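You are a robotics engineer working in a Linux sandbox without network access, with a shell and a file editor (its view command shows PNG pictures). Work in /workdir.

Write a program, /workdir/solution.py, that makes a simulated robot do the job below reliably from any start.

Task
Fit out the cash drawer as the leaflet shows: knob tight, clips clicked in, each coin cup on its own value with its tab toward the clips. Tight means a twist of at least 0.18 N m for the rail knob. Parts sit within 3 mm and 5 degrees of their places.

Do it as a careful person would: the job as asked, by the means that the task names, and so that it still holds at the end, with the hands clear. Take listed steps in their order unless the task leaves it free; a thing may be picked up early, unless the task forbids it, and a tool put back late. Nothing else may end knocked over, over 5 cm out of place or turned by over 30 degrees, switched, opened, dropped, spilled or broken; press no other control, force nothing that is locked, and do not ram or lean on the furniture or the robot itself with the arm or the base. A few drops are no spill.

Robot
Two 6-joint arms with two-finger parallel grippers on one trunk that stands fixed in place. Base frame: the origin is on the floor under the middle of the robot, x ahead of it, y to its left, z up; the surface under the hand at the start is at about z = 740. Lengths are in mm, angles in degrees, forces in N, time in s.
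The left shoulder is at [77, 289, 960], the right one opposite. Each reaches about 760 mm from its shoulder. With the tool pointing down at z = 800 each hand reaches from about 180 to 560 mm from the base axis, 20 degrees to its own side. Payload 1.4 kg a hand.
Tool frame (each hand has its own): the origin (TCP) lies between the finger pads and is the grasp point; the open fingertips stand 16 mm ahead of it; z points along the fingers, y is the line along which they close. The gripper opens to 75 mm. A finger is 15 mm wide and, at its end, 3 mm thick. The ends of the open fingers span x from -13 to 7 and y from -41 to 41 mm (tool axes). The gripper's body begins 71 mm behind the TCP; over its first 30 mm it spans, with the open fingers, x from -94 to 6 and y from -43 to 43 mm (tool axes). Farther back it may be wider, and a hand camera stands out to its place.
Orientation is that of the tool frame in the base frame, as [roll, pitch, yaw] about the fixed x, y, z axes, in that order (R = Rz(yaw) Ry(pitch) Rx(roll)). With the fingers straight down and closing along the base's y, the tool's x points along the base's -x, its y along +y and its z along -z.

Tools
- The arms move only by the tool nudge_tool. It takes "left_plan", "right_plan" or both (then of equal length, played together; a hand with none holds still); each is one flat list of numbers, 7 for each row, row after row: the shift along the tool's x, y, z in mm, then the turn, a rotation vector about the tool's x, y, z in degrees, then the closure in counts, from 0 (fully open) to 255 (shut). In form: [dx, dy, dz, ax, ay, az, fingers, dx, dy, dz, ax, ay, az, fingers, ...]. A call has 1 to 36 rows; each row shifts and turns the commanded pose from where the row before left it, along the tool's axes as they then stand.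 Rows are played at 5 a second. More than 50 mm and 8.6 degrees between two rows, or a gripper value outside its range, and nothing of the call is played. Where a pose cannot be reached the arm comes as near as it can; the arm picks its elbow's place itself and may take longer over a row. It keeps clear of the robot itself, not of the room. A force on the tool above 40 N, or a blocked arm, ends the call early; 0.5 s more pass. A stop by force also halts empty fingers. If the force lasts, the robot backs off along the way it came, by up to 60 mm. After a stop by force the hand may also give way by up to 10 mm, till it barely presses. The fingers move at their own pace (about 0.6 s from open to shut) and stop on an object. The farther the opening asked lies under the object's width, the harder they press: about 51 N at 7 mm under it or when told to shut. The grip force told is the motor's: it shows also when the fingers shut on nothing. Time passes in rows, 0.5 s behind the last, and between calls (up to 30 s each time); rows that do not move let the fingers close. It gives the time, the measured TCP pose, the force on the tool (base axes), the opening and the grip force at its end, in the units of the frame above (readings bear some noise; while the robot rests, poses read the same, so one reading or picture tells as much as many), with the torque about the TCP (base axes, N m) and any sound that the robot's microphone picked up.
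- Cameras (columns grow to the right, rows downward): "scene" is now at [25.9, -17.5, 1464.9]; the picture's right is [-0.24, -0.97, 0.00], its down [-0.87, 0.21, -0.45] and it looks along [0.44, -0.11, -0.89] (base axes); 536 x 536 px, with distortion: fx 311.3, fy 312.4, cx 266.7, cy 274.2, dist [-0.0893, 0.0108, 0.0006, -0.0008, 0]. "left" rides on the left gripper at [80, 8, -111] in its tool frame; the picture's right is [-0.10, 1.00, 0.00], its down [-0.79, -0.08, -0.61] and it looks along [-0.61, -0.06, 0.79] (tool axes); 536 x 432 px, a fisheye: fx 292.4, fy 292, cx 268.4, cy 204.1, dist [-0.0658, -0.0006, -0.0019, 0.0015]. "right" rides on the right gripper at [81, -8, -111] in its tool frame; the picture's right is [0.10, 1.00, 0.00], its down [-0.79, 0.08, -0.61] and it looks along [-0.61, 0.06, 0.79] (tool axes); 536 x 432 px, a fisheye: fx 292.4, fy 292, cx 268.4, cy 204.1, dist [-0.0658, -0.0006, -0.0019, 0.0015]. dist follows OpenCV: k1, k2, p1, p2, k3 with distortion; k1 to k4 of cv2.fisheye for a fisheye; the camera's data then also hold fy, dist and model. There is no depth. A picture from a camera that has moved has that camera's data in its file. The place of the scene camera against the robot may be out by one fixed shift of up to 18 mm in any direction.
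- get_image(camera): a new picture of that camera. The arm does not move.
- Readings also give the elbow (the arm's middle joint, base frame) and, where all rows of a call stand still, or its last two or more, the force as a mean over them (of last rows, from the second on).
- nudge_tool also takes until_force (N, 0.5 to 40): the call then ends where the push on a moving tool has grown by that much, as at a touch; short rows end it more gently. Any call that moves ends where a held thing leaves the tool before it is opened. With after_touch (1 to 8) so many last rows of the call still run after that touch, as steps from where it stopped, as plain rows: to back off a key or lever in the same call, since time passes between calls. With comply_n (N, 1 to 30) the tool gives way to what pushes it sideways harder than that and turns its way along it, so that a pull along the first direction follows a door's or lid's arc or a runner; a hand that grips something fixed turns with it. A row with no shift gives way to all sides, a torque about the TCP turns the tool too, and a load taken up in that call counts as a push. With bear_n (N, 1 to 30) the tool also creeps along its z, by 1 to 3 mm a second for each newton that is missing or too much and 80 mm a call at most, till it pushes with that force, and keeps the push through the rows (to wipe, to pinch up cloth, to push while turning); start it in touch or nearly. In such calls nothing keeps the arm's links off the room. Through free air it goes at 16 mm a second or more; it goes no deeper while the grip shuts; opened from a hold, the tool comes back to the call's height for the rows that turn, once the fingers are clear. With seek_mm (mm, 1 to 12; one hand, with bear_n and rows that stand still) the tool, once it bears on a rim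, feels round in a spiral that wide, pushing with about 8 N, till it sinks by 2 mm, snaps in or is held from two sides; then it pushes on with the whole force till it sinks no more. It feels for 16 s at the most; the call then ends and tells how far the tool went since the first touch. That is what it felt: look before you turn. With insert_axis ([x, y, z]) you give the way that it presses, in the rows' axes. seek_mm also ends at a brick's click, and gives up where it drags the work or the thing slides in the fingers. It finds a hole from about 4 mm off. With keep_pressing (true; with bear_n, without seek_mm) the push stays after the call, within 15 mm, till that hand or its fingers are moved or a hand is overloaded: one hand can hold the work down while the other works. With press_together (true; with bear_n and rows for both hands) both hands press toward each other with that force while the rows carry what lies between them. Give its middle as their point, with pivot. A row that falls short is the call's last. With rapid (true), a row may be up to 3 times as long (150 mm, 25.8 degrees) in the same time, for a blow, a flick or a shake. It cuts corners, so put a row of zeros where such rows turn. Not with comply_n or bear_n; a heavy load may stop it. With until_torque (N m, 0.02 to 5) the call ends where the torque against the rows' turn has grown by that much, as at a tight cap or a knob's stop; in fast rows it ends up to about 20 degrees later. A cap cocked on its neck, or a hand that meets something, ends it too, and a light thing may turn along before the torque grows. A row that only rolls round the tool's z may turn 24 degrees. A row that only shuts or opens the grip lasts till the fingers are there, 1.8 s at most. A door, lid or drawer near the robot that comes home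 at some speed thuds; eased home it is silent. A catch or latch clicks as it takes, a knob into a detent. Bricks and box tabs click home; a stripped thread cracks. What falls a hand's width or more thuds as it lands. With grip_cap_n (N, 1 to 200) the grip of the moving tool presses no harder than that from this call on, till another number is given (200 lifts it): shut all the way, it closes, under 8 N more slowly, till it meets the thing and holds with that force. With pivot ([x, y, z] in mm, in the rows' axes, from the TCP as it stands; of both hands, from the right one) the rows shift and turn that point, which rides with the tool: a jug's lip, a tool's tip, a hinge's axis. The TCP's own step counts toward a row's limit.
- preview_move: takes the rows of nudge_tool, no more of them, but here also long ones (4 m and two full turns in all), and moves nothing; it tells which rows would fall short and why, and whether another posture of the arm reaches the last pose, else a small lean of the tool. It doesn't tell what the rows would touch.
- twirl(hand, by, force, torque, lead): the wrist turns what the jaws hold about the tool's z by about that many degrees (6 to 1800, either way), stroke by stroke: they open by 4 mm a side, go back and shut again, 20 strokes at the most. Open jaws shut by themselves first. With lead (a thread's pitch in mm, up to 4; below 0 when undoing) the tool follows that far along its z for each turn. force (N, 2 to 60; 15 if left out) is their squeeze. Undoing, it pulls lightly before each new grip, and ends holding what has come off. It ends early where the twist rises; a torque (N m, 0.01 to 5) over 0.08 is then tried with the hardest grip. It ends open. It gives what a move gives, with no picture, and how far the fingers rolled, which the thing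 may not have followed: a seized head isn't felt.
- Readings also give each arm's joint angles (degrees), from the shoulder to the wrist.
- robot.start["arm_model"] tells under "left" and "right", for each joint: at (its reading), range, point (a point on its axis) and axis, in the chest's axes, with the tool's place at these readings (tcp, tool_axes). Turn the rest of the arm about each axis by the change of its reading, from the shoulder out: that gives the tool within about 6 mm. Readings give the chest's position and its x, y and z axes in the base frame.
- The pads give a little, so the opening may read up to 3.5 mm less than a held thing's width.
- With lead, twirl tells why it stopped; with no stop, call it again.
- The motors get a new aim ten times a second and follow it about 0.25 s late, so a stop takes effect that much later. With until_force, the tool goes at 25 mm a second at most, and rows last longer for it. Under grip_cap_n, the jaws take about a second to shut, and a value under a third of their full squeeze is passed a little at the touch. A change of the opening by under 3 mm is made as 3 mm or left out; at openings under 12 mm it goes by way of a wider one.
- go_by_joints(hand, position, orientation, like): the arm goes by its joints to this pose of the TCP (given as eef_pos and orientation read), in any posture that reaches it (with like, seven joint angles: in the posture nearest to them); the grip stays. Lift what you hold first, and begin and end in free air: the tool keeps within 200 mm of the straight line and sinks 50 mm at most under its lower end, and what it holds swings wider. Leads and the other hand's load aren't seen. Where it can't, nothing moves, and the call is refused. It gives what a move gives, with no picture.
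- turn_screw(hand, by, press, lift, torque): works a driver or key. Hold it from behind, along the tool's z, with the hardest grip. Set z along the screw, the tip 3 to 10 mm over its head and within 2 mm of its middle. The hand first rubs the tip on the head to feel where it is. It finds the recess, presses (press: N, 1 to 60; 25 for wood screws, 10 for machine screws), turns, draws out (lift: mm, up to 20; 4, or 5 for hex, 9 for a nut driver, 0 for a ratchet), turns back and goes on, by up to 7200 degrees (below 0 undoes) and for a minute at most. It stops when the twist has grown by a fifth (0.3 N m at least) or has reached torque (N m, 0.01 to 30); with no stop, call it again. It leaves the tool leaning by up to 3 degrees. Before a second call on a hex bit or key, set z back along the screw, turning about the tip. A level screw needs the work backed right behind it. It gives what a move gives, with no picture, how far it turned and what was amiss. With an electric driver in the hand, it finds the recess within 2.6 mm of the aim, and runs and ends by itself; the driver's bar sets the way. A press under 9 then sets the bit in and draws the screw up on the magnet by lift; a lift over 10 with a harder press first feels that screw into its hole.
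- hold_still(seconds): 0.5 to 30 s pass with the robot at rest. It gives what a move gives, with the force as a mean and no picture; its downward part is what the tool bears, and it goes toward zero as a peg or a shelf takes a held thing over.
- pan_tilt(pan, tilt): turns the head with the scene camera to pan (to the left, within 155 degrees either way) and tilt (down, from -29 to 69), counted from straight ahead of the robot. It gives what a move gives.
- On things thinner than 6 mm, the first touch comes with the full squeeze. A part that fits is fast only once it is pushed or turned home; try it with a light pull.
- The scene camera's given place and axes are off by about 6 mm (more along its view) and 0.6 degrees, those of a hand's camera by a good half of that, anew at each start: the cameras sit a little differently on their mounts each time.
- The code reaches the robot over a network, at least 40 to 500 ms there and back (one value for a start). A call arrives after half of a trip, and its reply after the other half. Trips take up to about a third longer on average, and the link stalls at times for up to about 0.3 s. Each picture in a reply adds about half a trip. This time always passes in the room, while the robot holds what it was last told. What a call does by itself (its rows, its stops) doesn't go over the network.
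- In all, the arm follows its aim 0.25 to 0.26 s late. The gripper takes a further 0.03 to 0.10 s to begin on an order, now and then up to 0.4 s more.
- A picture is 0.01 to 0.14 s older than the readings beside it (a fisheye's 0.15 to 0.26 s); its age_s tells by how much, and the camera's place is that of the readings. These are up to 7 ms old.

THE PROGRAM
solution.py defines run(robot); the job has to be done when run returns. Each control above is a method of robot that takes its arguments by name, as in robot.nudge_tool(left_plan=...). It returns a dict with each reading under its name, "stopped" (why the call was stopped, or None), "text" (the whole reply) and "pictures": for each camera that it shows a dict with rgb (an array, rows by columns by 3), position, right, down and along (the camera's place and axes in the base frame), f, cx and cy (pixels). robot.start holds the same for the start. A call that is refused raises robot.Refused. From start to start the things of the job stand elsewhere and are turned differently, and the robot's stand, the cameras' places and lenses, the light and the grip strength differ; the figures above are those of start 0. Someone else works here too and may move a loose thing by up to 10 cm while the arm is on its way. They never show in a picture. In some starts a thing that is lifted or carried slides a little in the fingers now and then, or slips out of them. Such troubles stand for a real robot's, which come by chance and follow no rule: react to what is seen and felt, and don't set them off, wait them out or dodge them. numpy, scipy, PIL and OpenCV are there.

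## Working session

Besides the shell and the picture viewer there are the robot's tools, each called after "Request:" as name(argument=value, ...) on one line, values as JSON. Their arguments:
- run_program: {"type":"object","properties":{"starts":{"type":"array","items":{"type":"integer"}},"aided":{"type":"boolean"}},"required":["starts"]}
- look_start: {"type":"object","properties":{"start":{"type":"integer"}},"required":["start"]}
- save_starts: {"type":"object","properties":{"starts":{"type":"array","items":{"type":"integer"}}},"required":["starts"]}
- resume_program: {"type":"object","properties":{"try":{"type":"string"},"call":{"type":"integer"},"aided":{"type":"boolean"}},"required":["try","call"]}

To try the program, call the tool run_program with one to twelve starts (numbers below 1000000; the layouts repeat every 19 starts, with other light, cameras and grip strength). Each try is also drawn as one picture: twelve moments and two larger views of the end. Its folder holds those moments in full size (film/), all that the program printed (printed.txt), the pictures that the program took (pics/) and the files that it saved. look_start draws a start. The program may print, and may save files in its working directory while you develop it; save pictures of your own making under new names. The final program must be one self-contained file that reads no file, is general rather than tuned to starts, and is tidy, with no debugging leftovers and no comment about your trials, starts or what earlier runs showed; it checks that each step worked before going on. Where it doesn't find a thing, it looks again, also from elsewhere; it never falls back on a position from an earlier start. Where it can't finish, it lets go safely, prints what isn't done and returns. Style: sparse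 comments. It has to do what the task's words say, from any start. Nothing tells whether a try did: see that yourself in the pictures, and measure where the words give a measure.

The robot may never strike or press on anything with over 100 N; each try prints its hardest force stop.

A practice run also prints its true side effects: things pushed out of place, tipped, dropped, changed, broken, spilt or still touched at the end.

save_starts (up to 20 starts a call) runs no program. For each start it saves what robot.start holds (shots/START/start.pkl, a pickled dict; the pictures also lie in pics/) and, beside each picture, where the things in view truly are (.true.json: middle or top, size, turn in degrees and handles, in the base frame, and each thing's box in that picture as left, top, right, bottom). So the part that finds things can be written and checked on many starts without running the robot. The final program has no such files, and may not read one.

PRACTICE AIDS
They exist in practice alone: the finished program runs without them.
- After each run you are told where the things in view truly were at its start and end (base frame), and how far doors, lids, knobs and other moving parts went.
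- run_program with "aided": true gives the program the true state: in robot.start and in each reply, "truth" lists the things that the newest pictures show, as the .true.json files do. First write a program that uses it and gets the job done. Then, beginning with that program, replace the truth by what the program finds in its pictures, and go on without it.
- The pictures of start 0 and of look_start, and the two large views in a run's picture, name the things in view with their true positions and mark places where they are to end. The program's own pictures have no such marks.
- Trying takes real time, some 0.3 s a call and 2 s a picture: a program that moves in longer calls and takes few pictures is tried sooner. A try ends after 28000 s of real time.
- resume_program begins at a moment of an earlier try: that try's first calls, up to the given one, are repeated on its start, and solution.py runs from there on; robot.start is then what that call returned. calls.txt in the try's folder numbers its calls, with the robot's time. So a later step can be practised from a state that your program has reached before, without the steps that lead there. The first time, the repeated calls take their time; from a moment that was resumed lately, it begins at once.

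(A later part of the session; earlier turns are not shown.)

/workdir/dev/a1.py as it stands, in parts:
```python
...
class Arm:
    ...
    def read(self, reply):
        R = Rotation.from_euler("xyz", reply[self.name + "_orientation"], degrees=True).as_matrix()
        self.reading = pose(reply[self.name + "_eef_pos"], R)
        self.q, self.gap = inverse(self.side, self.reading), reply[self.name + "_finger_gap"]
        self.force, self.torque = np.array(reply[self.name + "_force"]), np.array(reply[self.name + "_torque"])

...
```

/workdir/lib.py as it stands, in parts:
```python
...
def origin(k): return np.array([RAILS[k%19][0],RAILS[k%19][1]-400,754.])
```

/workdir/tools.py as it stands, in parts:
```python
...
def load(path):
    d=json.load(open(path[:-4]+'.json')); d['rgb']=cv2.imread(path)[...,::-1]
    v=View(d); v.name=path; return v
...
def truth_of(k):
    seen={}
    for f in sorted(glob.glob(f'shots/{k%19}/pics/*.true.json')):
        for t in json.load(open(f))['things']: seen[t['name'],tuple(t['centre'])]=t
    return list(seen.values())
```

```bash
cd /workdir && cat dev/c1.py dev/s1.py dev/s2.py
```

```text
SURE = 0.55
TRUNK = Model().rod((0, 0, 600), (0, 0, 1500), 75, "hand", 8).done(25)


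class Cell:
    """The robot and what it knows of the station."""

    def __init__(self, robot):
        self.robot, self.arms = robot, []
        self.arms = [Arm(self, "left"), Arm(self, "right")]
        self.fixed, self.trunk, self.scene, self.scene_gain = [(BOARD, HERE), (DRAWER, HERE)], None, None, np.ones(3)
        self.dividers = [Thing(DIVIDER, "divider") for _ in range(3)]
        self.rail, self.knob = Thing(RAIL, "rail"), Thing(KNOB, "knob")
        self.clips = [Thing(CLIP, "clip") for _ in range(4)]
        self.cups = {paint: Thing(part, paint + " cup") for paint, part in CUPS.items()}
        self.things = self.dividers + [self.rail, self.knob] + self.clips + list(self.cups.values())

    def call(self, name, **arguments):
        reply = getattr(self.robot, name)(**arguments)
        for arm in self.arms if "left_eef_pos" in reply else ():
            arm.read(reply)
        return reply

    def other(self, arm):
        return self.arms[arm is self.arms[0]]

    def lying(self, but=None):
        return [t for t in self.things if t is not but and t.T is not None and all(arm.held is not t for arm in self.arms)]

    def standing(self, but=None):
        """All but the hands and what they hold."""
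        return self.fixed + [self.trunk] + [t.body for t in self.lying(but)]

    def obstacles(self, arm):
        other = self.other(arm)
        return self.standing() + other.bodies(other.W)

    def seen(self, but, arm=None):
        """What a camera can expect to see."""
        bodies = self.fixed + [t.body for t in self.lying(but) if t.sure]
        for each in self.arms if arm else ():
            if each is arm or not each.parked:
                bodies.append((make_hand(round(each.gap)), each.W))
            if each.held not in (None, but):
                bodies.append((each.held.part.model, each.W @ each.grip))
        return bodies

    def relief(self, but=None):
        return Relief([(BOARD, HERE), (DRAWER, HERE)] + [t.body for t in self.lying(but) if t.done])

    def begin(self):
        for arm in self.arms:
            count = math.ceil(np.abs(arm.rest - arm.q).max() / 5) + 1
            arm.play([forward(arm.side, arm.q + (arm.rest - arm.q) * (i + 1) / count) for i in range(count)])
        for pan, tilt in ((0, 60), (-12, 54), (12, 66)):
            self.call("pan_tilt", pan=pan, tilt=tilt)
            view = View(self.call("get_image", camera="scene")["pictures"]["scene"])
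            fit = find_station(view, 754)
            log("station", fit.T[:3, 3], fit.support)  #D
            if fit.support > 0.3:
                break
        else:
            raise Trouble("the drawer is not in sight")
        station = pose((*fit.T[:2, 3], 754), rz(heading(fit.T[:3, 0])))
        self.trunk, self.scene_pose = (TRUNK, inv(station)), inv(fit.T)
        for arm in self.arms:
            arm.posture = Posture(arm.side, station)
        self.overview(view)
        leaflet = find_leaflet(self.scene, self.fixed)
        self.fixed.append((LEAFLET, pose((210, 0, TABLE)) if leaflet is None else leaflet))
        for arm in self.arms:
            self.warm_up(arm)

    def overview(self, view=None):
        if view is None:
            for arm in self.arms:
                arm.park()
            view = View(self.call("get_image", camera="scene")["pictures"]["scene"])
        view.T = self.scene_pose @ view.T
        fit = Fit([(view, [t.body for t in self.lying() if t.sure])], self.fixed[:2], np.zeros(3), spread((4, 4, 1), (0.2, 0.2, 1)))
        view.T = inv(fit.move) @ view.T
        self.scene, self.scene_gain = view, balance(view, self.seen(None), self.scene_gain)

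    def viewpoint(self, target, arms=None, past=(), side=Z):
        """An arm and a pose from which its camera has a near and open view of the target, unlike the past ones."""
        found = []
        for arm in arms or self.arms:
            other = self.other(arm)
            ahead, busy = heading(target - apply(arm.posture.base, arm.posture.foot)), other.held is not None
            poses = [pose(target - R @ (28, 0, far), R) for far in ((130, 170, 220) if busy else (85, 115, 160))
                     for yaw in range(-120, 121, 30) for pitch in (-15, 0, 12, 25, 38) for roll in (0, 20, -20, 35, -35)
                     for R in [hand_down(ahead + yaw, pitch, roll)]]
            poses = np.array([shifted(W, Z * max(0, 100 - W[2, 3])) for W in poses])
            eyes = (poses @ arm.mount)[:, :3, 3]
            far = np.linalg.norm(eyes - target, axis=1)
            costs = strain(arm, poses) + far / 70 + (5 if busy else 3) * (1 - (eyes - target) @ side / far)
            costs += sum(2 * np.exp(-np.linalg.norm(eyes - eye, axis=1) / 70) for eye in past) + 1.0 * (not other.parked)
            around = target + np.array([(0, 0, 0), (14, 0, 0), (-14, 0, 0), (0, 14, 0), (0, -14, 0)])
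            for k in np.argsort(costs)[:120 if busy else 70]:
                hand = arm.bodies(poses[k], 75)
                if np.isfinite(costs[k]) and clearance(hand, self.standing(), 20) >= 20 and (
                        not busy or clearance(hand, other.bodies(other.W), 50) >= 50):
                    rays = (around - eyes[k]) / np.linalg.norm(around - eyes[k], axis=1, keepdims=True)
                    hidden = cast(self.seen(other.held, arm if busy else None), eyes[k], rays)[0] < far[k] - (20 if busy else 45)
                    found.append((costs[k] + 3 * hidden.mean(), arm, poses[k]))
        if not found:
            raise Trouble("no place to look from")
        return min(found, key=lambda f: f[0])[1:]

    def look_at(self, target, arms=None, past=(), marks=None, side=Z):
        arm, W = self.viewpoint(np.array(target, float), arms, past, side)
        if not self.other(arm).held:
            self.other(arm).park()
        arm.travel(W, 75)
        return arm, arm.look(marks)

    def warm_up(self, arm):
        """Learns where the camera sits on the hand and where the hand truly is."""
        self.other(arm).park()
        arm.travel(pose((-95, 330 * arm.side, 135), hand_down(35 * arm.side, -8)), 75)
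        good = 0
        for gap in (75, 30, 55, 15):
            if good < 2:
                arm.play([arm.aim], [gap])
                good += arm.calibrate()
        past = []
        for target in ((-60, 150, 20), (40, 230, 20), (0, 100, 20), (-60, 260, 0)):
            if len(past) < 1 or np.linalg.norm(arm.posture.root[:3]) > 6 and not view.placed:
                view = self.look_at(np.multiply(target, (1, arm.side, 1)), [arm], past)[1]
                past.append(view.T[:3, 3])
        if not view.placed:
            raise Trouble("the %s hand's camera can't make out the drawer" % arm.name)
        (self.survey_left if arm.side > 0 else self.survey_right)(arm)

    def survey_left(self, arm):
        stock = [(part.model, T) for part, homes in HOMES.items() for T in homes]
        for target in ((-70, 290, 15), (90, 290, 25)):
            view = self.look_at(target, [arm], (), self.fixed[:2] + stock)[1]
            for part, homes in HOMES.items():
                for home in homes:
                    self.check_home(view, arm, part, home)
            if not self.knob.sure:
                self.spot(view, arm, self.knob)

    def survey_right(self, arm):
        pass

    def check_home(self, view, arm, part, home):
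        alike = [t for t in self.things if t.part is part]
        if all(t.sure for t in alike) or any(t.sure and difference(part, t.T, home)[0] < 10 for t in alike):
            return
        others = self.seen(None, arm) + [(p.model, T) for p, homes in HOMES.items() for T in homes if T is not home]
        sighting = Sighting(view, part, home, others, spread((1.5, 1, 0.5), (0.7, 0.7, 1)))
        log("home", part.kind, home[:3, 3], sighting)  #D
        if sighting.score > SURE:
            thing = next(t for t in alike if not t.sure)
            thing.T, thing.sure = sighting.T, True

    def spot(self, view, arm, thing, thorough=False):
        """Updates a thing from a hand's picture. Tells whether it was seen."""
        part, others, relief = thing.part, self.seen(thing, arm), self.relief(thing)
        found = []
        if thing.sure:
            sighting = Sighting(view, part, thing.T, others, spread(2, 2.5))
            found = [grounded(view, sighting, others, relief)]
            log("track", thing.name, found[0])  #D
            if found[0].share < 0.5 and found[0].score < SURE:
                return False
        if not found or found[0].score < SURE:
            found += detect(view, part, others, relief, None if thing.T is None else thing.centre, 160, thorough)[:1]
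            log("detect", thing.name, *found)  #D
        best = max(found, key=lambda s: s.score, default=None)
        if best and best.score > SURE:
            thing.T, thing.sure = best.T, True
        elif not best or best.score < 0.3 or not thing.sure:
            thing.sure = False
        return bool(best) and best.score > SURE

    def review(self, view, arm, thing):
        """Updates the thing and the loose things around it. Tells whether the thing was seen."""
        seen = self.spot(view, arm, thing)
        for other in self.lying(thing):
            if not other.done and thing.T is not None and np.linalg.norm(other.centre - thing.centre) < 115:
                if view.inside(view.project(other.centre), 30):
                    self.spot(view, arm, other)
        return seen


def aligned(part, T, like):
    """Of the poses in which the part looks the same, the one nearest to like."""
    if part.kind == "knob":
        x = like[:3, 0] @ T[:3, :3]
        return T @ pose(R=rz(heading(x)))
    twins = [T]
    if part.turns == 180:
        flips = (rz(180), rx(180), ry(180))
        twins += [T @ pose(part.model.middle - R @ part.model.middle, R) for R in flips]
    return min(twins, key=lambda U: gap_between(U, like)[1])


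def take(cell, thing, hold):
    """Closes the fingers on the thing, unless a last look shows that the hold no longer suits."""
    arm, part = hold.arm, thing.part
    G, width = inv(hold.T) @ hold.W, grasps_of(part.kind).width[hold.index]
    cell.other(arm).park()
    arm.travel(arm.above(hold.W, hold.way, 42), hold.gap)
    if not cell.review(arm.look(), arm, thing):
        thing.sure = False
        raise Trouble("it is not in sight")
    thing.T = aligned(part, thing.T, hold.T)
    W, (far, turn) = thing.T @ G, gap_between(thing.T, hold.T)
    if far > 8 or turn > 8 or clearance(hand_at(W, hold.gap), cell.standing(thing), 2) < -0.5:
        return False
    for back in (13, 0):
        U = shifted(W, hold.way * back)
        stopped, miss = arm.glide(U), arm.miss(U)
        log("approach", back, miss)  #D
        if stopped or miss[:3] @ hold.way < -4:
            thing.sure = False
            raise Trouble("the fingers met something")
        arm.correct(U)
    if np.abs(miss[:3] @ W[:3, :3] * (1, 0.6, 1)).max() > 1.5:
        arm.glide(W)
    arm.close(thing, G, width)
    return True


def inspect(cell, arm, view):
    """Makes sure that the thing is still held, and finds out if it has slid in the fingers."""
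    thing, W = arm.held, arm.W
    arm.check_hold()
    others, T, pads = cell.seen(thing, arm), W @ arm.grip, apply(W, (0, 0, 8))
    root = in_axes(W[:3, :3], spread((0.5, 0.4, 0.5), (0.5, 0.5, 0.4)))
    tight = Sighting(view, thing.part, T, others, root, pads)
    best = twist(root @ tight.fit.tempered(15)[0], pads) @ T if tight.score > 0.4 else T
    log("held", tight, "change", (inv(T) @ best)[:3, 3], rotvec((inv(T) @ best)[:3, :3]))  #D
    if thing.part is not DIVIDER:
        wide = Sighting(view, thing.part, T, others, in_axes(W[:3, :3], spread((3, 0.6, 3), (1, 5, 1))), pads)
        if wide.score > max(0.45, tight.score + 0.08):
            best = wide.T
            log("SLID", wide, "change", (inv(T) @ best)[:3, 3], rotvec((inv(T) @ best)[:3, :3]))  #D
    thing.T = aligned(thing.part, best, T)
    arm.grip = inv(W) @ thing.T


def inspect_from_side(cell, arm):
    """The other hand's camera sees what the own one, which looks along the pads, can't."""
    thing, W, other = arm.held, arm.W, cell.other(arm)
    thing.T = T = W @ arm.grip
    side = unit(W[:3, 1] * np.sign(W[1, 1] * other.side) + 0.6 * Z)
    view = cell.look_at(thing.centre, [other], (), cell.fixed[1:2], side)[1]
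    arm.check_hold()
    for size in (1, 2.5):
        root = in_axes(W[:3, :3], spread((3 * size, 0.5, 3 * size), (0.4, 4 * size, 0.4)))
        sighting = Sighting(view, thing.part, T, cell.seen(thing, other), root, apply(W, (0, 0, 8)))
        log("side", sighting, "change", (inv(T) @ sighting.T)[:3, 3], rotvec((inv(T) @ sighting.T)[:3, :3]))  #D
        if sighting.score > SURE:
            thing.T = aligned(thing.part, sighting.T, T)
            arm.grip = inv(W) @ thing.T
            return


class Guide:
    """Leads a held thing down to its goal. place is how far it is to be off: along x, along y and in turn."""

    def __init__(self, cell, arm, goal):
        self.cell, self.arm, self.goal, self.place = cell, arm, goal, np.zeros(3)

    def at(self, h):
        x, y, yaw = self.place
        return twist(np.array([x, y, h, 0, 0, yaw]), self.goal[:3, 3]) @ self.goal @ inv(self.arm.grip)

    def offset(self, point=(0, 0, 0)):
        point = self.goal[:3, 3] + point
        return apply(self.arm.W @ self.arm.grip @ inv(self.goal), point) - point

    def go(self, *heights, pace=10.0):
        """Gives the height reached."""
        stopped = self.arm.play([self.arm.order(self.at(h)) for h in heights], None, pace)
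        log("go", heights[-1], self.place, "is", self.offset(), "F", self.arm.force, "M", self.arm.torque * 10, "gap", self.arm.gap)  #D
        self.arm.check_hold()
        if stopped:
            raise Trouble(stopped)
        return self.offset()[2]

    def hover(self, h):
        """Comes to rest at this height, led by the cameras."""
        arm = self.arm
        arm.travel(arm.above(self.at(h), Z, 14))
        for rise in (7, 0):
            inspect(self.cell, arm, arm.look(self.cell.fixed[1:2]))
            if rise and arm.held.part is DIVIDER:
                inspect_from_side(self.cell, arm)
            self.go(h + rise)
            arm.correct(self.at(h + rise))

    def peck(self, rim, point=(0, 0, 0), along_x=X, along_y=Y, play=0.6, tries=25, sunk=3.3):
        """Lowers a point of the part on the rim of its hole, each time where the hole most likely is, till it sinks.

        along_x and along_y are the changes of place that move the point by a millimetre that way, or None."""
        free = np.array([along_x is not None, along_y is not None])
        moves = np.array([way for way in (along_x, along_y) if way is not None], float)
        spots = np.stack(np.meshgrid(*[np.arange(-4, 4.1, 0.25)] * len(moves)), -1).reshape(-1, len(moves))
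        odds, aim = (1 + (spots ** 2).sum(1) / 2) ** -2.5, np.zeros(len(moves))
        for _ in range(tries):
            if self.go(rim + 2.5, rim + 2.5, rim - 1, rim - 6) < rim - sunk:
                return
            landed = self.offset(point)[:2][free]
            odds *= 1 - 0.9 * np.exp(-((spots - landed) ** 2).sum(1) / (2 * play ** 2))
            target = spots[odds.argmax()]
            self.place = self.place + (target - aim + 0.6 * np.clip(aim - landed, -3, 3)) @ moves
            aim = target
        raise Trouble("it does not go in")


def let_go(cell, arm, hold):
    """Opens the fingers, draws back and looks at the thing. Tells whether it was seen."""
    thing, W = arm.held, arm.W
    thing.T, arm.held = W @ arm.grip, None
    arm.play([arm.aim], [hold.gap])
    arm.trim = np.zeros(6)
    arm.play([arm.order(arm.above(W, hold.way, back)) for back in (20, 42)], None, 15)
    return cell.spot(arm.look(), arm, thing)


def seat_divider(guide):
    """Lowers the rear end into its slot, which begins higher up, then the front end."""
    guide.place[0] = -2.8
    guide.hover(42)
    guide.peck(39, (62, 0, 0), None, Y, 0.7, 10)
    guide.place[0] -= guide.offset()[0]
    guide.peck(33, (-62, 0, 0), X, (0, 0.5, -math.degrees(1 / 124)), 0.7)
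    if guide.go(-3) > 2 and guide.go(8, -6) > 2:
        raise Trouble("it sticks in the slots")


def seat_rail(guide):
    """Threads the rail on the stud, then turns it till it drops on the pegs."""
    guide.hover(23)
    guide.peck(19.8)
    guide.peck(8.5, (0, 141, 0), (0, 0, -math.degrees(1 / 141)), None, 1.0, 12)
    guide.go(-2)


def best_stroke(cell, arms):
    """The arm, and the hand's poses along the longest clockwise stroke that it can give the knob on its stud."""
    found, others = [], cell.standing(cell.knob)
    turns = np.array([pose((RAIL_X, 0, RAIL_TOP), rz(-a)) for a in np.arange(0, 560, 8)])
    for arm in arms:
        for tilt in np.arange(-30, 53, 7.5):
            R = hand_down(0, tilt)
            W = turns @ pose((0, 0, 19.5) - 10 * R[:, 2], R)
            q = np.array([arm.posture.joints(shifted(W, Z * up)) for up in (-8, 14)])
            fine = (slack(q).min(0) > 3) & (np.abs(np.diff(q[0], axis=0, prepend=q[0, :1])).max(1) < 25)
            run = 0
            for k, good in enumerate(fine):
                run = min(run + 1, 20) if good else 0
                if run > 3:
                    span = slice(k + 1 - run, k + 1)
                    found.append((tilt ** 2 / 400 - run - 0.05 * slack(q[:, span]).min(), arm, W[span]))
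    for _, arm, W in sorted(found, key=lambda f: f[0])[:150]:
        if all(clearance(hand_at(U, 38), others, 3) >= 3 for U in W[::-2]):
            return arm, W
    raise Trouble("no hand can turn it")


def seat_knob(guide):
    guide.hover(14)
    guide.peck(10.7, play=1.0, sunk=2.4)


def knob_height(cell, arm):
    """How far the knob stands above the rail."""
    knob = cell.knob
    T = pose((RAIL_X, 0, knob.T[2, 3]))
    sighting = Sighting(arm.look(cell.fixed[1:2]), KNOB, T, cell.seen(knob, arm), spread((0.5, 0.5, 2.5), 0.5))
    log("knob", sighting)  #D
    if sighting.score < SURE:
        knob.sure = False
        raise Trouble("it is not on the stud")
    knob.T = pose(sighting.T[:3, 3])
    return knob.T[2, 3] - RAIL_TOP


def tighten(cell):
    """Turns the knob stroke by stroke till it is down on the rail and resists with about twice the twist asked."""
    arm, stroke = best_stroke(cell, cell.arms)
    cell.other(arm).park()
    arm.travel(arm.above(shifted(stroke[0], Z * 6), Z, 35), 40)
    h, drag, checked = knob_height(cell, arm), [0.08], []
    arm.play([arm.order(shifted(stroke[0], Z * up)) for up in (h + 15, h)], None, 15)
    for count in range(1, 90):
        path = [shifted(W, Z * (h - 0.5)) for W in stroke]
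        arm.play([arm.aim], [0], grip_cap_n=200)
        stopped, most = arm.play([arm.order(W) for W in path[1:]], until_torque=0.45), 0.0
        at = int(np.argmin([gap_between(W, arm.W)[1] for W in path]))
        if stopped and "torque" not in stopped:
            raise Trouble(stopped)
        if not stopped:
            drag.append(arm.torque[2])
            h = max(0.5, h - 8 * at / 360)
        while stopped and at + 1 < len(path) and most < 0.36:
            at += 1
            arm.glide(path[at])
            most = max(most, arm.torque[2] - np.median(drag))
        log("stroke", count, at, "h %.1f most %.2f" % (h, most), arm.torque[2], arm.gap)  #D
        arm.play([arm.aim] + [arm.order(W) for W in path[at::-2] + path[:1] * 2], [40] * 30, 45, 17, rapid=True)
        if stopped or count % 4 == 0:
            h = knob_height(cell, arm)
            checked.append(h)
            if h < 1.8 and most > (0.36 if len(checked) < 14 else 0.24):
                arm.glide(arm.above(arm.W, Z, 35))
                return
            if h > 2.5 and len(checked) > 2 and h > checked[-3] - 0.3:
                break
    arm.glide(arm.above(arm.W, Z, 35))
    raise Trouble("it does not run down its thread")
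```

```bash
cd /workdir && cat dev/dbg.py dev/e6.py dev/e7.py; cat off.py; cat show.py; cat sub.py
```

```text
import os, pickle
np.set_printoptions(precision=1, suppress=True, linewidth=200)
CLOCK = {"t": 0.0, "n": 0}


def log(*items):
    print("%.0f #%d" % (CLOCK["t"], CLOCK["n"]), *items, file=open("log.txt", "a"))


def brief(T):
    return "%s r%s" % (T[:3, 3], rotvec(T[:3, :3]))


Sighting.__str__ = lambda s: "<%.2f sup%.2f n%d col%.2f bl%.2f sh%.2f %s>" % (s.score, s.fit.support, s.fit.seen, s.colour, s.blotchy, s.share, brief(s.T))
Hold.__str__ = lambda h: "<%s c%.2f tilt%.0f tip%s y%s gap%.0f>" % (h.arm.name, h.cost, np.degrees(np.arccos(-h.W[2, 2])), apply(inv(h.T) @ h.W, (0, 0, 16)), (inv(h.T) @ h.W)[:3, 1], h.gap)
_call, _look = Cell.call, Arm.look


def state_of(cell):
    return dict(things=[(t.T, t.sure, t.done) for t in cell.things], leaflet=[T for _, T in cell.fixed[2:]], trunk=cell.trunk and cell.trunk[1],
                scene_pose=getattr(cell, "scene_pose", None), scene_gain=cell.scene_gain,
                arms=[({k: v for k, v in vars(a).items() if k not in ("cell", "posture", "held")}, a.posture and dict(vars(a.posture)),
                       a.held and cell.things.index(a.held)) for a in cell.arms])


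def restore(cell, s):
    for t, v in zip(cell.things, s["things"]):
        t.T, t.sure, t.done = v
    cell.fixed += [(LEAFLET, T) for T in s["leaflet"]]
    cell.trunk, cell.scene_pose, cell.scene_gain = (TRUNK, s["trunk"]), s["scene_pose"], s["scene_gain"]
    for a, (v, p, h) in zip(cell.arms, s["arms"]):
        vars(a).update(v)
        a.posture = Posture(a.side, HERE)
        vars(a.posture).update(p)
        a.held = None if h is None else cell.things[h]


def call(cell, name, **arguments):
    os.makedirs("state", exist_ok=True)
    pickle.dump(state_of(cell), open("state/%d.pkl" % CLOCK["n"], "wb"))
    reply = _call(cell, name, **arguments)
    CLOCK["t"], CLOCK["n"] = reply.get("time_s", CLOCK["t"]), CLOCK["n"] + 1
    cell.reply = reply
    for line in reply["text"].split("\n"):
        if "sound" in line or "heard" in line:
            log("SOUND", line)
    return reply


Cell.call = call


def resumed(cell):
    if cell.robot.start["time_s"] == 0:
        return False
    folder, n = open("/workdir/resume.txt").read().split()
    restore(cell, pickle.load(open("/workdir/runs/%s/state/%s.pkl" % (folder, n), "rb")))
    CLOCK["n"] = int(n)
    for a in cell.arms:
        a.read(cell.robot.start)
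    return True


_init = Cell.__init__


def init(cell, robot):
    if robot.start["time_s"] > 0:
        robot.start["pictures"] = pickle.load(open("/workdir/shots/0/start.pkl", "rb"))["pictures"]
    _init(cell, robot)


Cell.__init__ = init


def truth(cell, word):
    o = inv(cell.trunk[1])[:3, 3]
    o = np.array([round((o[0] - 25 + 4) / 50) * 50 + 25, round((o[1] - 10) / 50) * 50 + 10, 754])
    return [(np.array(t["centre"]) - o, {k: v for k, v in t.items() if k not in ("centre", "name", "box", "size")}) for t in cell.reply.get("truth", []) if word in t["name"]]


def run(robot):
    cell = Cell(robot)
    if not resumed(cell):
        cell.begin()
    jobs = [(t, [pose((39.6, y, FLOOR), rz(a)) for a in (0, 180)], seat_divider) for t, y in zip(cell.dividers, (-75, 0, 75))]
    jobs += [(cell.rail, [pose((RAIL_X, 0, LEDGE), rz(a)) for a in (-90, 90)], seat_rail)]
    for thing, goals, seat in jobs:
        if thing.done:
            continue
        log("=====", thing.name)
        try:
            first, last = Planner(cell.arms[:1], thing, cell.standing(thing)).carry(thing.T, goals, 8)
            log(first, last)
            assert take(cell, thing, first)
            seat(Guide(cell, first.arm, last.T))
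        except Trouble as e:
            log("TROUBLE", e)
            first.arm.look()
            return
        log(let_go(cell, first.arm, last), difference(thing.part, thing.T, last.T))
        thing.done = True


def run(robot):
    cell = Cell(robot)
    resumed(cell)
    cell.knob.T, cell.knob.done = pose((RAIL_X, 0, RAIL_TOP + 0.7)), True
    thing = cell.clips[0]
    first, last = Planner(cell.arms, thing, cell.standing(thing)).carry(thing.T, [pose((RAIL_X, 112.5, RAIL_TOP))], 25)
    log(first, last)
    assert take(cell, thing, first)
    arm = first.arm
    g = Guide(cell, arm, last.T)
    g.hover(12)
    for x, y in ((0, 0), (0, 0), (0, 0), (0.8, 0), (0, 0.8), (-0.8, 0), (0, -0.8), (1.5, 0), (0, 1.5), (-1.5, 0), (0, -1.5), (0, 0)):
        g.place[:2] += (x, y)
        g.go(12, 12, 8, 2.5)
        g.place[:2] -= 0.6 * (g.offset()[:2] - (x, y)) + (x, y)
    for h in range(0, -28, -3):
        g.go(h)
    g.go(0)
    log(let_go(cell, arm, last), brief(thing.T), truth(cell, "clip"))
# offline cell from a saved state
exec(open('show.py').read().split("if __name__")[0])
for _f in ['dev/a1.py','dev/c1.py']+sorted(glob.glob('dev/s?.py'))+['dev/dbg.py']: exec(compile(open(_f).read(),_f,'exec'))
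np.set_printoptions(precision=2,suppress=True,linewidth=200)
def log(*a): print(*a)
class Bot:
    start=pickle.load(open('shots/0/start.pkl','rb'))
def cell_at(run,n):
    run=glob.glob('runs/'+run+'*')[0][5:]; c=Cell(Bot()); restore(c,state(run,n)); c.run=run; return c
def view_at(c,n):
    v=shot(c.run,n,None); balance(v,c.seen(None,c.arms['right' in picture(c.run,n)]),np.ones(3)); return v
import sys,os
exec(open('lib.py').read())
src=open('dev/a1.py').read()+open('dev/c1.py').read()
def state(run,n): return pickle.load(open(f'runs/{run}/state/{n if os.path.exists(f"runs/{run}/state/{n}.pkl") else n-1}.pkl','rb'))
PARTS=[DIVIDER]*3+[RAIL,KNOB]+[CLIP]*4+list(CUPS.values())
def picture(run,n):
    calls=[int(l.split()[0]) for l in open(f'runs/{run}/calls.txt') if 'get_image' in l]
    files=sorted((f for f in glob.glob(f'runs/{run}/pics/*.png') if '/000_' not in f),key=lambda f:int(f.split('/')[-1].split('_')[0]))
    return files[calls.index(n)-len(calls)]
def shot(run,n,marks=True,s=2,crop=None,gamma=.7):
    f=picture(run,n); v=load(f); v.name='#%d....'%n; st=state(run,n); bodies=[]
    if 'scene' in f: v.T=st['scene_pose']@v.T; others=[]
    else:
        a,p,h=st['arms'][0 if 'left' in f else 1]; P=Posture(a['side'],HERE); vars(P).update(p); W=P.true(a['q']); v.T=W@a['mount']; others=[(make_hand(round(a['gap'])),W)]; v.W=W
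    v.bodies=[(BOARD,HERE),(DRAWER,HERE)]+[(pt.model,t[0]) for pt,t in zip(PARTS,st['things']) if t[0] is not None]; v.others=others; v.st=st
    if crop and v.fisheye: crop=(536-crop[2],432-crop[3],536-crop[0],432-crop[1])
    return v if marks is None else draw(v,v.bodies if marks else [],others,s,gamma,crop)
if __name__=='__main__':
    run=glob.glob('runs/'+sys.argv[1]+'*')[0][5:]; opts=dict(a.split('=') for a in sys.argv[2:] if '=' in a); ns=[int(a) for a in sys.argv[2:] if '=' not in a]
    crop=eval(opts.get('crop','None')); ims=[shot(run,n,int(m),float(opts.get('s',1.2)),crop,float(opts.get('g',.7))) for m in opts.get('m','1') for n in ns]
    cv2.imwrite('v/a.png',tile(ims,int(opts.get('c',2))))
def sub(f,a,b,n=1):
    f='/workdir/dev/'+f; s=open(f).read(); assert s.count(a)>=1,(f,a); open(f,'w').write(s.replace(a,b,n))
def between(f,a,b,new):
    """replace from the start of a up to (not including) b; b=None means end of file"""
    f='/workdir/dev/'+f; s=open(f).read(); i=s.index(a); j=len(s) if b is None else s.index(b,i+len(a)); open(f,'w').write(s[:i]+new+s[j:])
```

```bash
cd /workdir && cat lib.py tools.py; ls; ls shots/0 shots/0/pics; ls v | head -50; cat lay.py
```

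```text
import os as _os
for _f in ['dev/k0.py','dev/k1.py','dev/v0.py','dev/k2.py','dev/glyph.py','dev/m0.py','dev/m1.py','dev/p0.py','dev/c0.py','dev/g0.py','tools.py']:
    if _os.path.exists(_f): exec(compile(open(_f).read(),_f,'exec'))
RAILS=[(375,260),(325,260),(475,410),(425,360),(425,360),(475,410),(325,360),(475,360),(425,310),(425,260),(425,460),(425,410),(375,460),(375,310),(425,410),(425,410),(325,360),(325,360),(375,360)]
def origin(k): return np.array([RAILS[k%19][0],RAILS[k%19][1]-400,754.])
import json,glob,pickle,sys,os
np.set_printoptions(precision=2,suppress=True,linewidth=170)
def load(path):
    d=json.load(open(path[:-4]+'.json')); d['rgb']=cv2.imread(path)[...,::-1]
    v=View(d); v.name=path; return v
def rectify(v,z,x0,x1,y0,y1,s=2,T=None,grid=50,gamma=1):
    xs=np.arange(x1,x0,-1/s); ys=np.arange(y1,y0,-1/s)
    P=np.stack(np.meshgrid(xs,ys,indexing='ij')+(np.full((len(xs),len(ys)),z),),-1)
    if T is not None: P=apply(T,P)
    uv=v.project(P).astype(np.float32)
    im=cv2.remap(v.rgb[...,::-1].copy(),uv[...,0],uv[...,1],cv2.INTER_CUBIC)
    im=(255*(im/255.)**gamma).astype(np.uint8)
    if grid:
        for x in range(int(np.ceil(x0/grid))*grid,int(x1)+1,grid):
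            r=int((x1-x)*s); cv2.putText(im,str(x),(0,r),0,.4,(0,255,255),1)
            for y in range(int(np.ceil(y0/grid))*grid,int(y1)+1,grid):
                c=int((y1-y)*s); cv2.circle(im,(c,r),1,(0,0,255),-1); cv2.putText(im,str(y),(c-10,10),0,.4,(0,255,255),1)
    return im
from zoom import tile
def draw(v,bodies,others=(),s=2,gamma=.7,crop=None,spacing=4,fit=None):
    im=cv2.resize(v.rgb[...,::-1],None,fx=s,fy=s,interpolation=cv2.INTER_CUBIC); im=(255*(im/255.)**gamma).astype(np.uint8)
    if bodies:
        e=Edges(v,bodies,list(others),spacing,0,6000)
        off,st=e.find(2.5) if e.count else (np.zeros((0,3)),np.zeros((0,3)))
        like=(st*np.exp(-off**2/1.3)).max(1) if e.count else []
        for u,l in zip(e.uv,like):
            c=(0,255,0) if l>.4 else (0,0,255)
            p=np.round((u+.5)*s-.5).astype(int); im[p[1]:p[1]+1+(s>2),p[0]:p[0]+1+(s>2)]=c
    if crop is not None:
        x0,y0,x1,y1=[int(max(0,c)*s) for c in crop]; im=im[y0:y1,x0:x1]
    if v.fisheye: im=im[::-1,::-1]
    im=im.copy(); cv2.putText(im,getattr(v,'name','').split('/')[-1][:-4],(3,12),0,.45,(0,255,255),1)
    return im
def around(v,P,r):
    u=v.project(np.array(P,float)); return (u[0]-r,u[1]-r,u[0]+r,u[1]+r)
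def tool_of(st,side): return pose(st[side+'_eef_pos'],Rotation.from_euler('xyz',st[side+'_orientation'],degrees=True).as_matrix())
def truth_of(k):
    seen={}
    for f in sorted(glob.glob(f'shots/{k%19}/pics/*.true.json')):
        for t in json.load(open(f))['things']: seen[t['name'],tuple(t['centre'])]=t
    return list(seen.values())
D.pkl
P.pkl
P3.pkl
P4.pkl
PH.pkl
PH2.pkl
PKC.pkl
PL.pkl
__pycache__
ba.py
ba2.py
cupT.pkl
dev
floor.npy
hyp.pkl
kin_test.py
lay.py
lib.py
mk.sh
mont.py
off.py
par.py
par2.py
pics
resume.txt
runs
sceneT.pkl
shots
show.py
solution.py
start0
sub.py
t.py
t2.py
t_k.py
tools.py
tp.py
up.py
v
views.pkl
views2.pkl
views3.pkl
views4.pkl
zoom.py
shots/0:
pics
start.pkl

shots/0/pics:
000_left.json
000_left.png
000_left.true.json
000_right.json
000_right.png
000_right.true.json
000_scene.json
000_scene.png
000_scene.true.json
a.png
b.png
c.png
import json,pickle
for s in range(19):
    seen={}
    for c in ['scene','left','right']:
        d=json.load(open(f'shots/{s}/pics/000_{c}.true.json'))
        for t in d['things']:
            seen[(t['name'],tuple(t['centre']))]=t
    st=pickle.load(open(f'shots/{s}/start.pkl','rb'))
    print('==',s,st['left_eef_pos'],st['right_eef_pos'],st['head pan, tilt'],st['chest position'])
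    by={}
    for (n,c),t in sorted(seen.items()):
        by.setdefault(n,[]).append('(%d,%d,%d y%d%s)'%(*c,t['yaw'],' T%d'%t['tilt'] if t['tilt'] else ''))
    for n,v in by.items(): print('  ',n,' '.join(v))
```

View /workdir/start0/pics/000_scene.png

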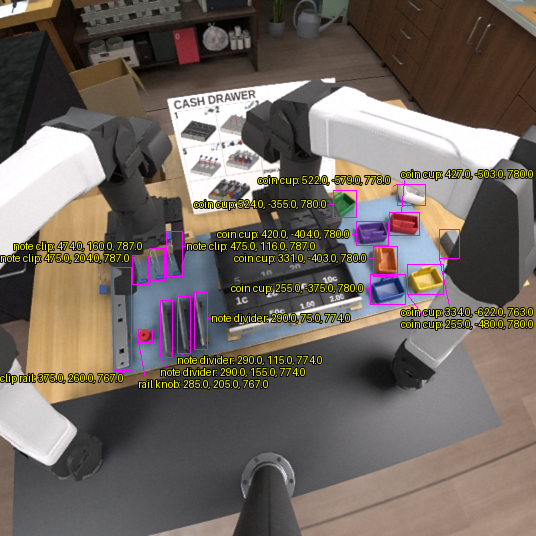

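```bash
cd /workdir && cat > t.py <<'E'
exec(open('lib.py').read())
for k in range(19):
    o=origin(k); by={}
    for t in truth_of(k):
        if 'divider' in t['name'] or 'clip rail' in t['name']: continue
        c=np.array(t['centre'])-o
        by.setdefault(t['name'][-4:],[]).append('(%d,%d,%d y%d%s)'%(*c,t['yaw'],' T%d'%t['tilt'] if t['tilt'] else ''))
    print(k,o[:2],' | '.join(n+' '+' '.join(sorted(set(v))) for n,v in by.items()))
E
python t.py; python -c "
import pickle
for f in ['cupT.pkl','sceneT.pkl','hyp.pkl']:
    d=pickle.load(open(f,'rb')); print(f,type(d),len(d), list(d)[:5] if isinstance(d,dict) else '')
"; cat tp.py; ls runs/005_start10/pics runs/006_start10/pics runs/008_start0/pics
```

```text
0 [ 375. -140.]  cup (-120,-235,26 y-90) (-120,-340,26 y-90) (-41,-482,9 y-179 T90) (-44,-263,26 y-17) (147,-439,24 y-105 T20) (149,-215,26 y-64) (45,-264,26 y83) (52,-363,26 y66) | knob (-90,345,13 y-90) | clip (100,256,33 y-90 T2) (100,344,33 y-90 T2) (99,300,33 y-90 T2)
1 [ 325. -140.]  cup (-118,-447,22 y71 T16) (-120,-235,26 y-90) (-120,-340,26 y-90) (120,-340,26 y-90) (159,-239,26 y-53) (29,-326,26 y178) (40,-235,26 y-90) (64,-446,22 y-13 T22) | knob (6,184,13 y-157) | clip (100,256,33 y-90 T2) (100,344,33 y-90 T2) (99,300,33 y-90 T2)
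2 [475.  10.]  cup (-120,-235,26 y-90) (-120,-340,26 y-90) (-33,-366,26 y-173) (-51,-221,26 y88) (147,-228,26 y88) (34,-210,26 y27) (40,-340,26 y-90) (71,-443,23 y-31 T19) | knob (-57,182,13 y174) | clip (100,256,33 y-90 T2) (100,344,33 y-90 T2) (99,300,33 y-90 T2)
3 [425. -40.]  cup (-120,-235,26 y-90) (-120,-340,26 y-90) (-126,-447,21 y-178 T27) (-40,-235,26 y-90) (122,-263,26 y-27) (142,-345,26 y-11) (40,-235,26 y-90) (46,-384,26 y101) | knob (-37,356,13 y-5) | clip (100,256,33 y-90 T2) (100,344,33 y-90 T2) (99,300,33 y-90 T2)
4 [425. -40.]  cup (-120,-235,26 y-90) (-120,-340,26 y-90) (-36,-446,22 y-116 T16) (-48,-213,26 y-104) (11,-319,26 y14) (141,-268,26 y-179) (161,-347,26 y118) (40,-235,26 y-90) | knob (-90,345,13 y-90) | clip (100,344,33 y-90 T2) (179,44,5 y26 T90) (99,300,33 y-90 T2)
5 [475.  10.]  cup (-114,-420,26 y79) (-14,-445,23 y-115 T16) (-40,-340,26 y-90) (-53,-242,26 y75) (183,-378,22 y4 T17) (40,-340,26 y-90) (83,-229,26 y-92) (88,-430,26 y-84) | knob (-68,340,13 y-29) | clip (100,256,33 y-90 T2) (178,100,4 y6 T74) (99,300,33 y-90 T2)
6 [325. -40.]  cup (-109,-398,26 y-62) (-120,-235,26 y-90) (-26,-483,9 y174 T90) (-43,-274,26 y-130) (107,-444,23 y-113 T17) (154,-237,26 y-172) (40,-235,26 y-90) (70,-347,26 y-157) | knob (-90,345,13 y-90) | clip (100,256,33 y-90 T2) (100,344,33 y-90 T2) (99,300,33 y-90 T2)
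7 [475. -40.]  cup (-120,-235,26 y-90) (-35,-263,26 y-4) (-39,-446,22 y50 T16) (-81,-342,26 y-161) (116,-267,26 y-73) (138,-364,26 y-3) (40,-235,26 y-90) (40,-340,26 y-90) | knob (-90,345,13 y-90) | clip (100,256,33 y-90 T2) (100,344,33 y-90 T2) (99,300,33 y-90 T2)
8 [425. -90.]  cup (-119,-214,26 y-52) (-125,-393,26 y126) (-40,-235,26 y-90) (-40,-340,26 y-90) (10,-442,23 y22 T21) (120,-340,26 y-90) (179,-416,23 y-7 T18) (50,-237,26 y-135) | knob (9,308,13 y82) | clip (100,344,33 y-90 T2) (34,205,10 y-50 T91) (99,300,33 y-90 T2)
9 [ 425. -140.]  cup (-120,-235,26 y-90) (-120,-340,26 y-90) (-5,-210,26 y118) (-54,-315,26 y-92) (-83,-441,24 y85 T21) (142,-374,26 y-143) (155,-223,26 y-53) (30,-447,22 y-52 T15) | knob (-130,356,13 y-22) | clip (100,256,33 y-90 T2) (100,344,33 y-90 T2) (99,300,33 y-90 T2)
10 [425.  60.]  cup (-120,-235,26 y-90) (-127,-326,26 y119) (-23,-249,26 y89) (133,-384,26 y1) (155,-215,26 y-52) (36,-441,24 y-95 T21) (40,-235,26 y-90) (48,-334,26 y111) | knob (-90,345,13 y-90) | clip (100,344,33 y-90 T2) (139,179,6 y-74 T71) (54,234,10 y135 T91)
11 [425.  10.]  cup (-10,-232,26 y66) (-116,-381,26 y108) (-120,-235,26 y-90) (-40,-340,26 y-90) (125,-408,26 y-134) (133,-227,26 y158) (36,-445,23 y-82 T18) (40,-340,26 y-90) | knob (20,328,13 y87) | clip (100,256,33 y-90 T2) (100,344,33 y-90 T2) (99,300,33 y-90 T2)
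12 [375.  60.]  cup (-115,-445,23 y30 T18) (-120,-330,26 y24) (-86,-224,26 y-44) (128,-202,26 y24) (139,-334,26 y58) (151,-431,26 y-32) (24,-384,26 y51) (40,-235,26 y-90) | knob (218,145,-1 y-42 T180) | clip (100,256,33 y-90 T2) (100,344,33 y-90 T2) (99,300,33 y-90 T2)
13 [375. -90.]  cup (-118,-235,26 y128) (-23,-340,26 y-150) (-40,-235,26 y-90) (-77,-430,26 y34) (151,-420,26 y173) (161,-253,26 y169) (49,-446,22 y129 T16) (74,-299,26 y-104) | knob (9,327,13 y-161) | clip (100,256,33 y-90 T2) (100,344,33 y-90 T2) (99,300,33 y-90 T2)
14 [425.  10.]  cup (-116,-446,22 y-10 T23) (-118,-251,26 y66) (-49,-351,26 y155) (10,-236,26 y44) (120,-235,26 y-90) (133,-331,26 y-146) (40,-340,26 y-90) (81,-427,26 y-77) | knob (23,315,13 y-2) | clip (100,344,33 y-90 T2) (175,212,5 y3 T78) (99,300,33 y-90 T2)
15 [425.  10.]  cup (-120,-235,26 y-90) (-136,-332,26 y82) (-26,-209,26 y90) (-81,-428,26 y-81) (116,-309,26 y67) (120,-211,26 y-24) (126,-416,26 y127) (5,-443,23 y-80 T19) | knob (-30,352,13 y-14) | clip (100,256,33 y-90 T2) (100,344,33 y-90 T2) (96,305,10 y94 T91)
16 [325. -40.]  cup (-120,-235,26 y-90) (-25,-203,26 y156) (-46,-449,20 y-4 T23) (-90,-328,26 y63) (151,-361,26 y-36) (182,-211,22 y49 T16) (40,-340,26 y-90) (83,-218,26 y-7) | knob (9,294,13 y-46) | clip (100,256,33 y-90 T2) (100,344,33 y-90 T2) (99,300,33 y-90 T2)
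17 [325. -40.]  cup (-120,-340,26 y-90) (-40,-235,26 y-90) (-40,-340,26 y-90) (-52,-445,23 y-144 T17) (147,-361,26 y54) (152,-234,26 y-148) (40,-235,26 y-90) (40,-340,26 y-90) | knob (-31,349,13 y135) | clip (100,256,33 y-90 T2) (100,344,33 y-90 T2) (99,300,33 y-90 T2)
18 [375. -40.]  cup (-120,-235,26 y-90) (-120,-340,26 y-90) (-43,-245,26 y6) (-43,-443,23 y-123 T17) (133,-443,23 y-50 T17) (161,-245,26 y-104) (52,-330,26 y136) (81,-207,26 y177) | knob (-64,350,13 y169) | clip (100,256,33 y-90 T2) (100,344,33 y-90 T2) (99,300,33 y-90 T2)
cupT.pkl <class 'list'> 9 
sceneT.pkl <class 'dict'> 19 [0, 1, 2, 3, 4]
hyp.pkl <class 'list'> 286 
exec(open('lib.py').read())
class A:
    def __init__(s,side,k): s.side=side; s.name='left' if side>0 else 'right'; s.posture=Posture(side,pose(origin(k)))
def desc(h):
    W=h.W; z=W[:3,2]; g=inv(h.T)@W
    return f"{h.arm.name[0]} c{h.cost:.2f} tilt{np.degrees(np.arccos(-z[2])):.0f} at{apply(g,(0,0,16)).round(0)} gap{h.gap:.0f} slack{slack(h.arm.posture.joints(W)):.0f}"
fixed=[(BOARD,HERE),(DRAWER,HERE),(LEAFLET,pose((215,0,TABLE)))]
if __name__=='__main__':
  for k in (0,1,2,7,10,4):
    arms=[A(1,k),A(-1,k)]; print('==',k,origin(k))
    divs=[Thing(DIVIDER,'d',pose((-85,y,0))) for y in (215,255,295)]; rail=Thing(RAIL,'r',pose((0,400,8))); knob=Thing(KNOB,'k',pose((-90,345,0)))
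    clips=[Thing(CLIP,'c',pose((135.4,y,47.7),ry(-2.1))) for y in HOLDER_SOCKETS]
    things=divs+[rail,knob]+clips
    def go(t,goals,press):
        t0=time.time(); P=Planner(arms,t,fixed+[(u.part.model,u.T) for u in things if u is not t]); r=P.carry(t.T,goals,press)
        print(t.name,goals[0][:3,3],'%.1fs'%(time.time()-t0),r and (desc(r[0]),desc(r[1]))); t.T=goals[0]
    for t,y in zip(divs,(-75,0,75)): go(t,[pose((39.6,y,FLOOR),rz(a)) for a in (0,180)],6)
    go(rail,[pose((RAIL_X,0,LEDGE),rz(a)) for a in (-90,90)],6)
    go(knob,[pose((RAIL_X,0,RAIL_TOP),rz(a)) for a in range(0,360,15)],6)
    for t,y in zip(clips,COLUMNS[::-1]): go(t,[pose((RAIL_X,y,RAIL_TOP))],25)
runs/005_start10/pics:
000_left.json
000_left.png
000_right.json
000_right.png
000_scene.json
000_scene.png
004_scene.json
004_scene.png

runs/006_start10/pics:
000_left.json
000_left.png
000_right.json
000_right.png
000_scene.json
000_scene.png
005_scene.json
005_scene.png
008_left.json
008_left.png
010_left.json
010_left.png
013_left.json
013_left.png
017_right.json
017_right.png
020_right.json
020_right.png
022_right.json
022_right.png
026_right.json
026_right.png
028_right.json
028_right.png
031_right.json
031_right.png
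034_left.json
034_left.png
037_left.json
037_left.png
039_left.json
039_left.png
043_left.json
043_left.png
045_left.json
045_left.png
048_left.json
048_left.png
052_left.json
052_left.png
054_left.json
054_left.png
057_left.json
057_left.png

runs/008_start0/pics:
000_left.json
000_left.png
000_right.json
000_right.png
000_scene.json
000_scene.png
047_left.json
047_left.png
053_left.json
053_left.png
059_left.json
059_left.png
064_left.json
064_left.png
```

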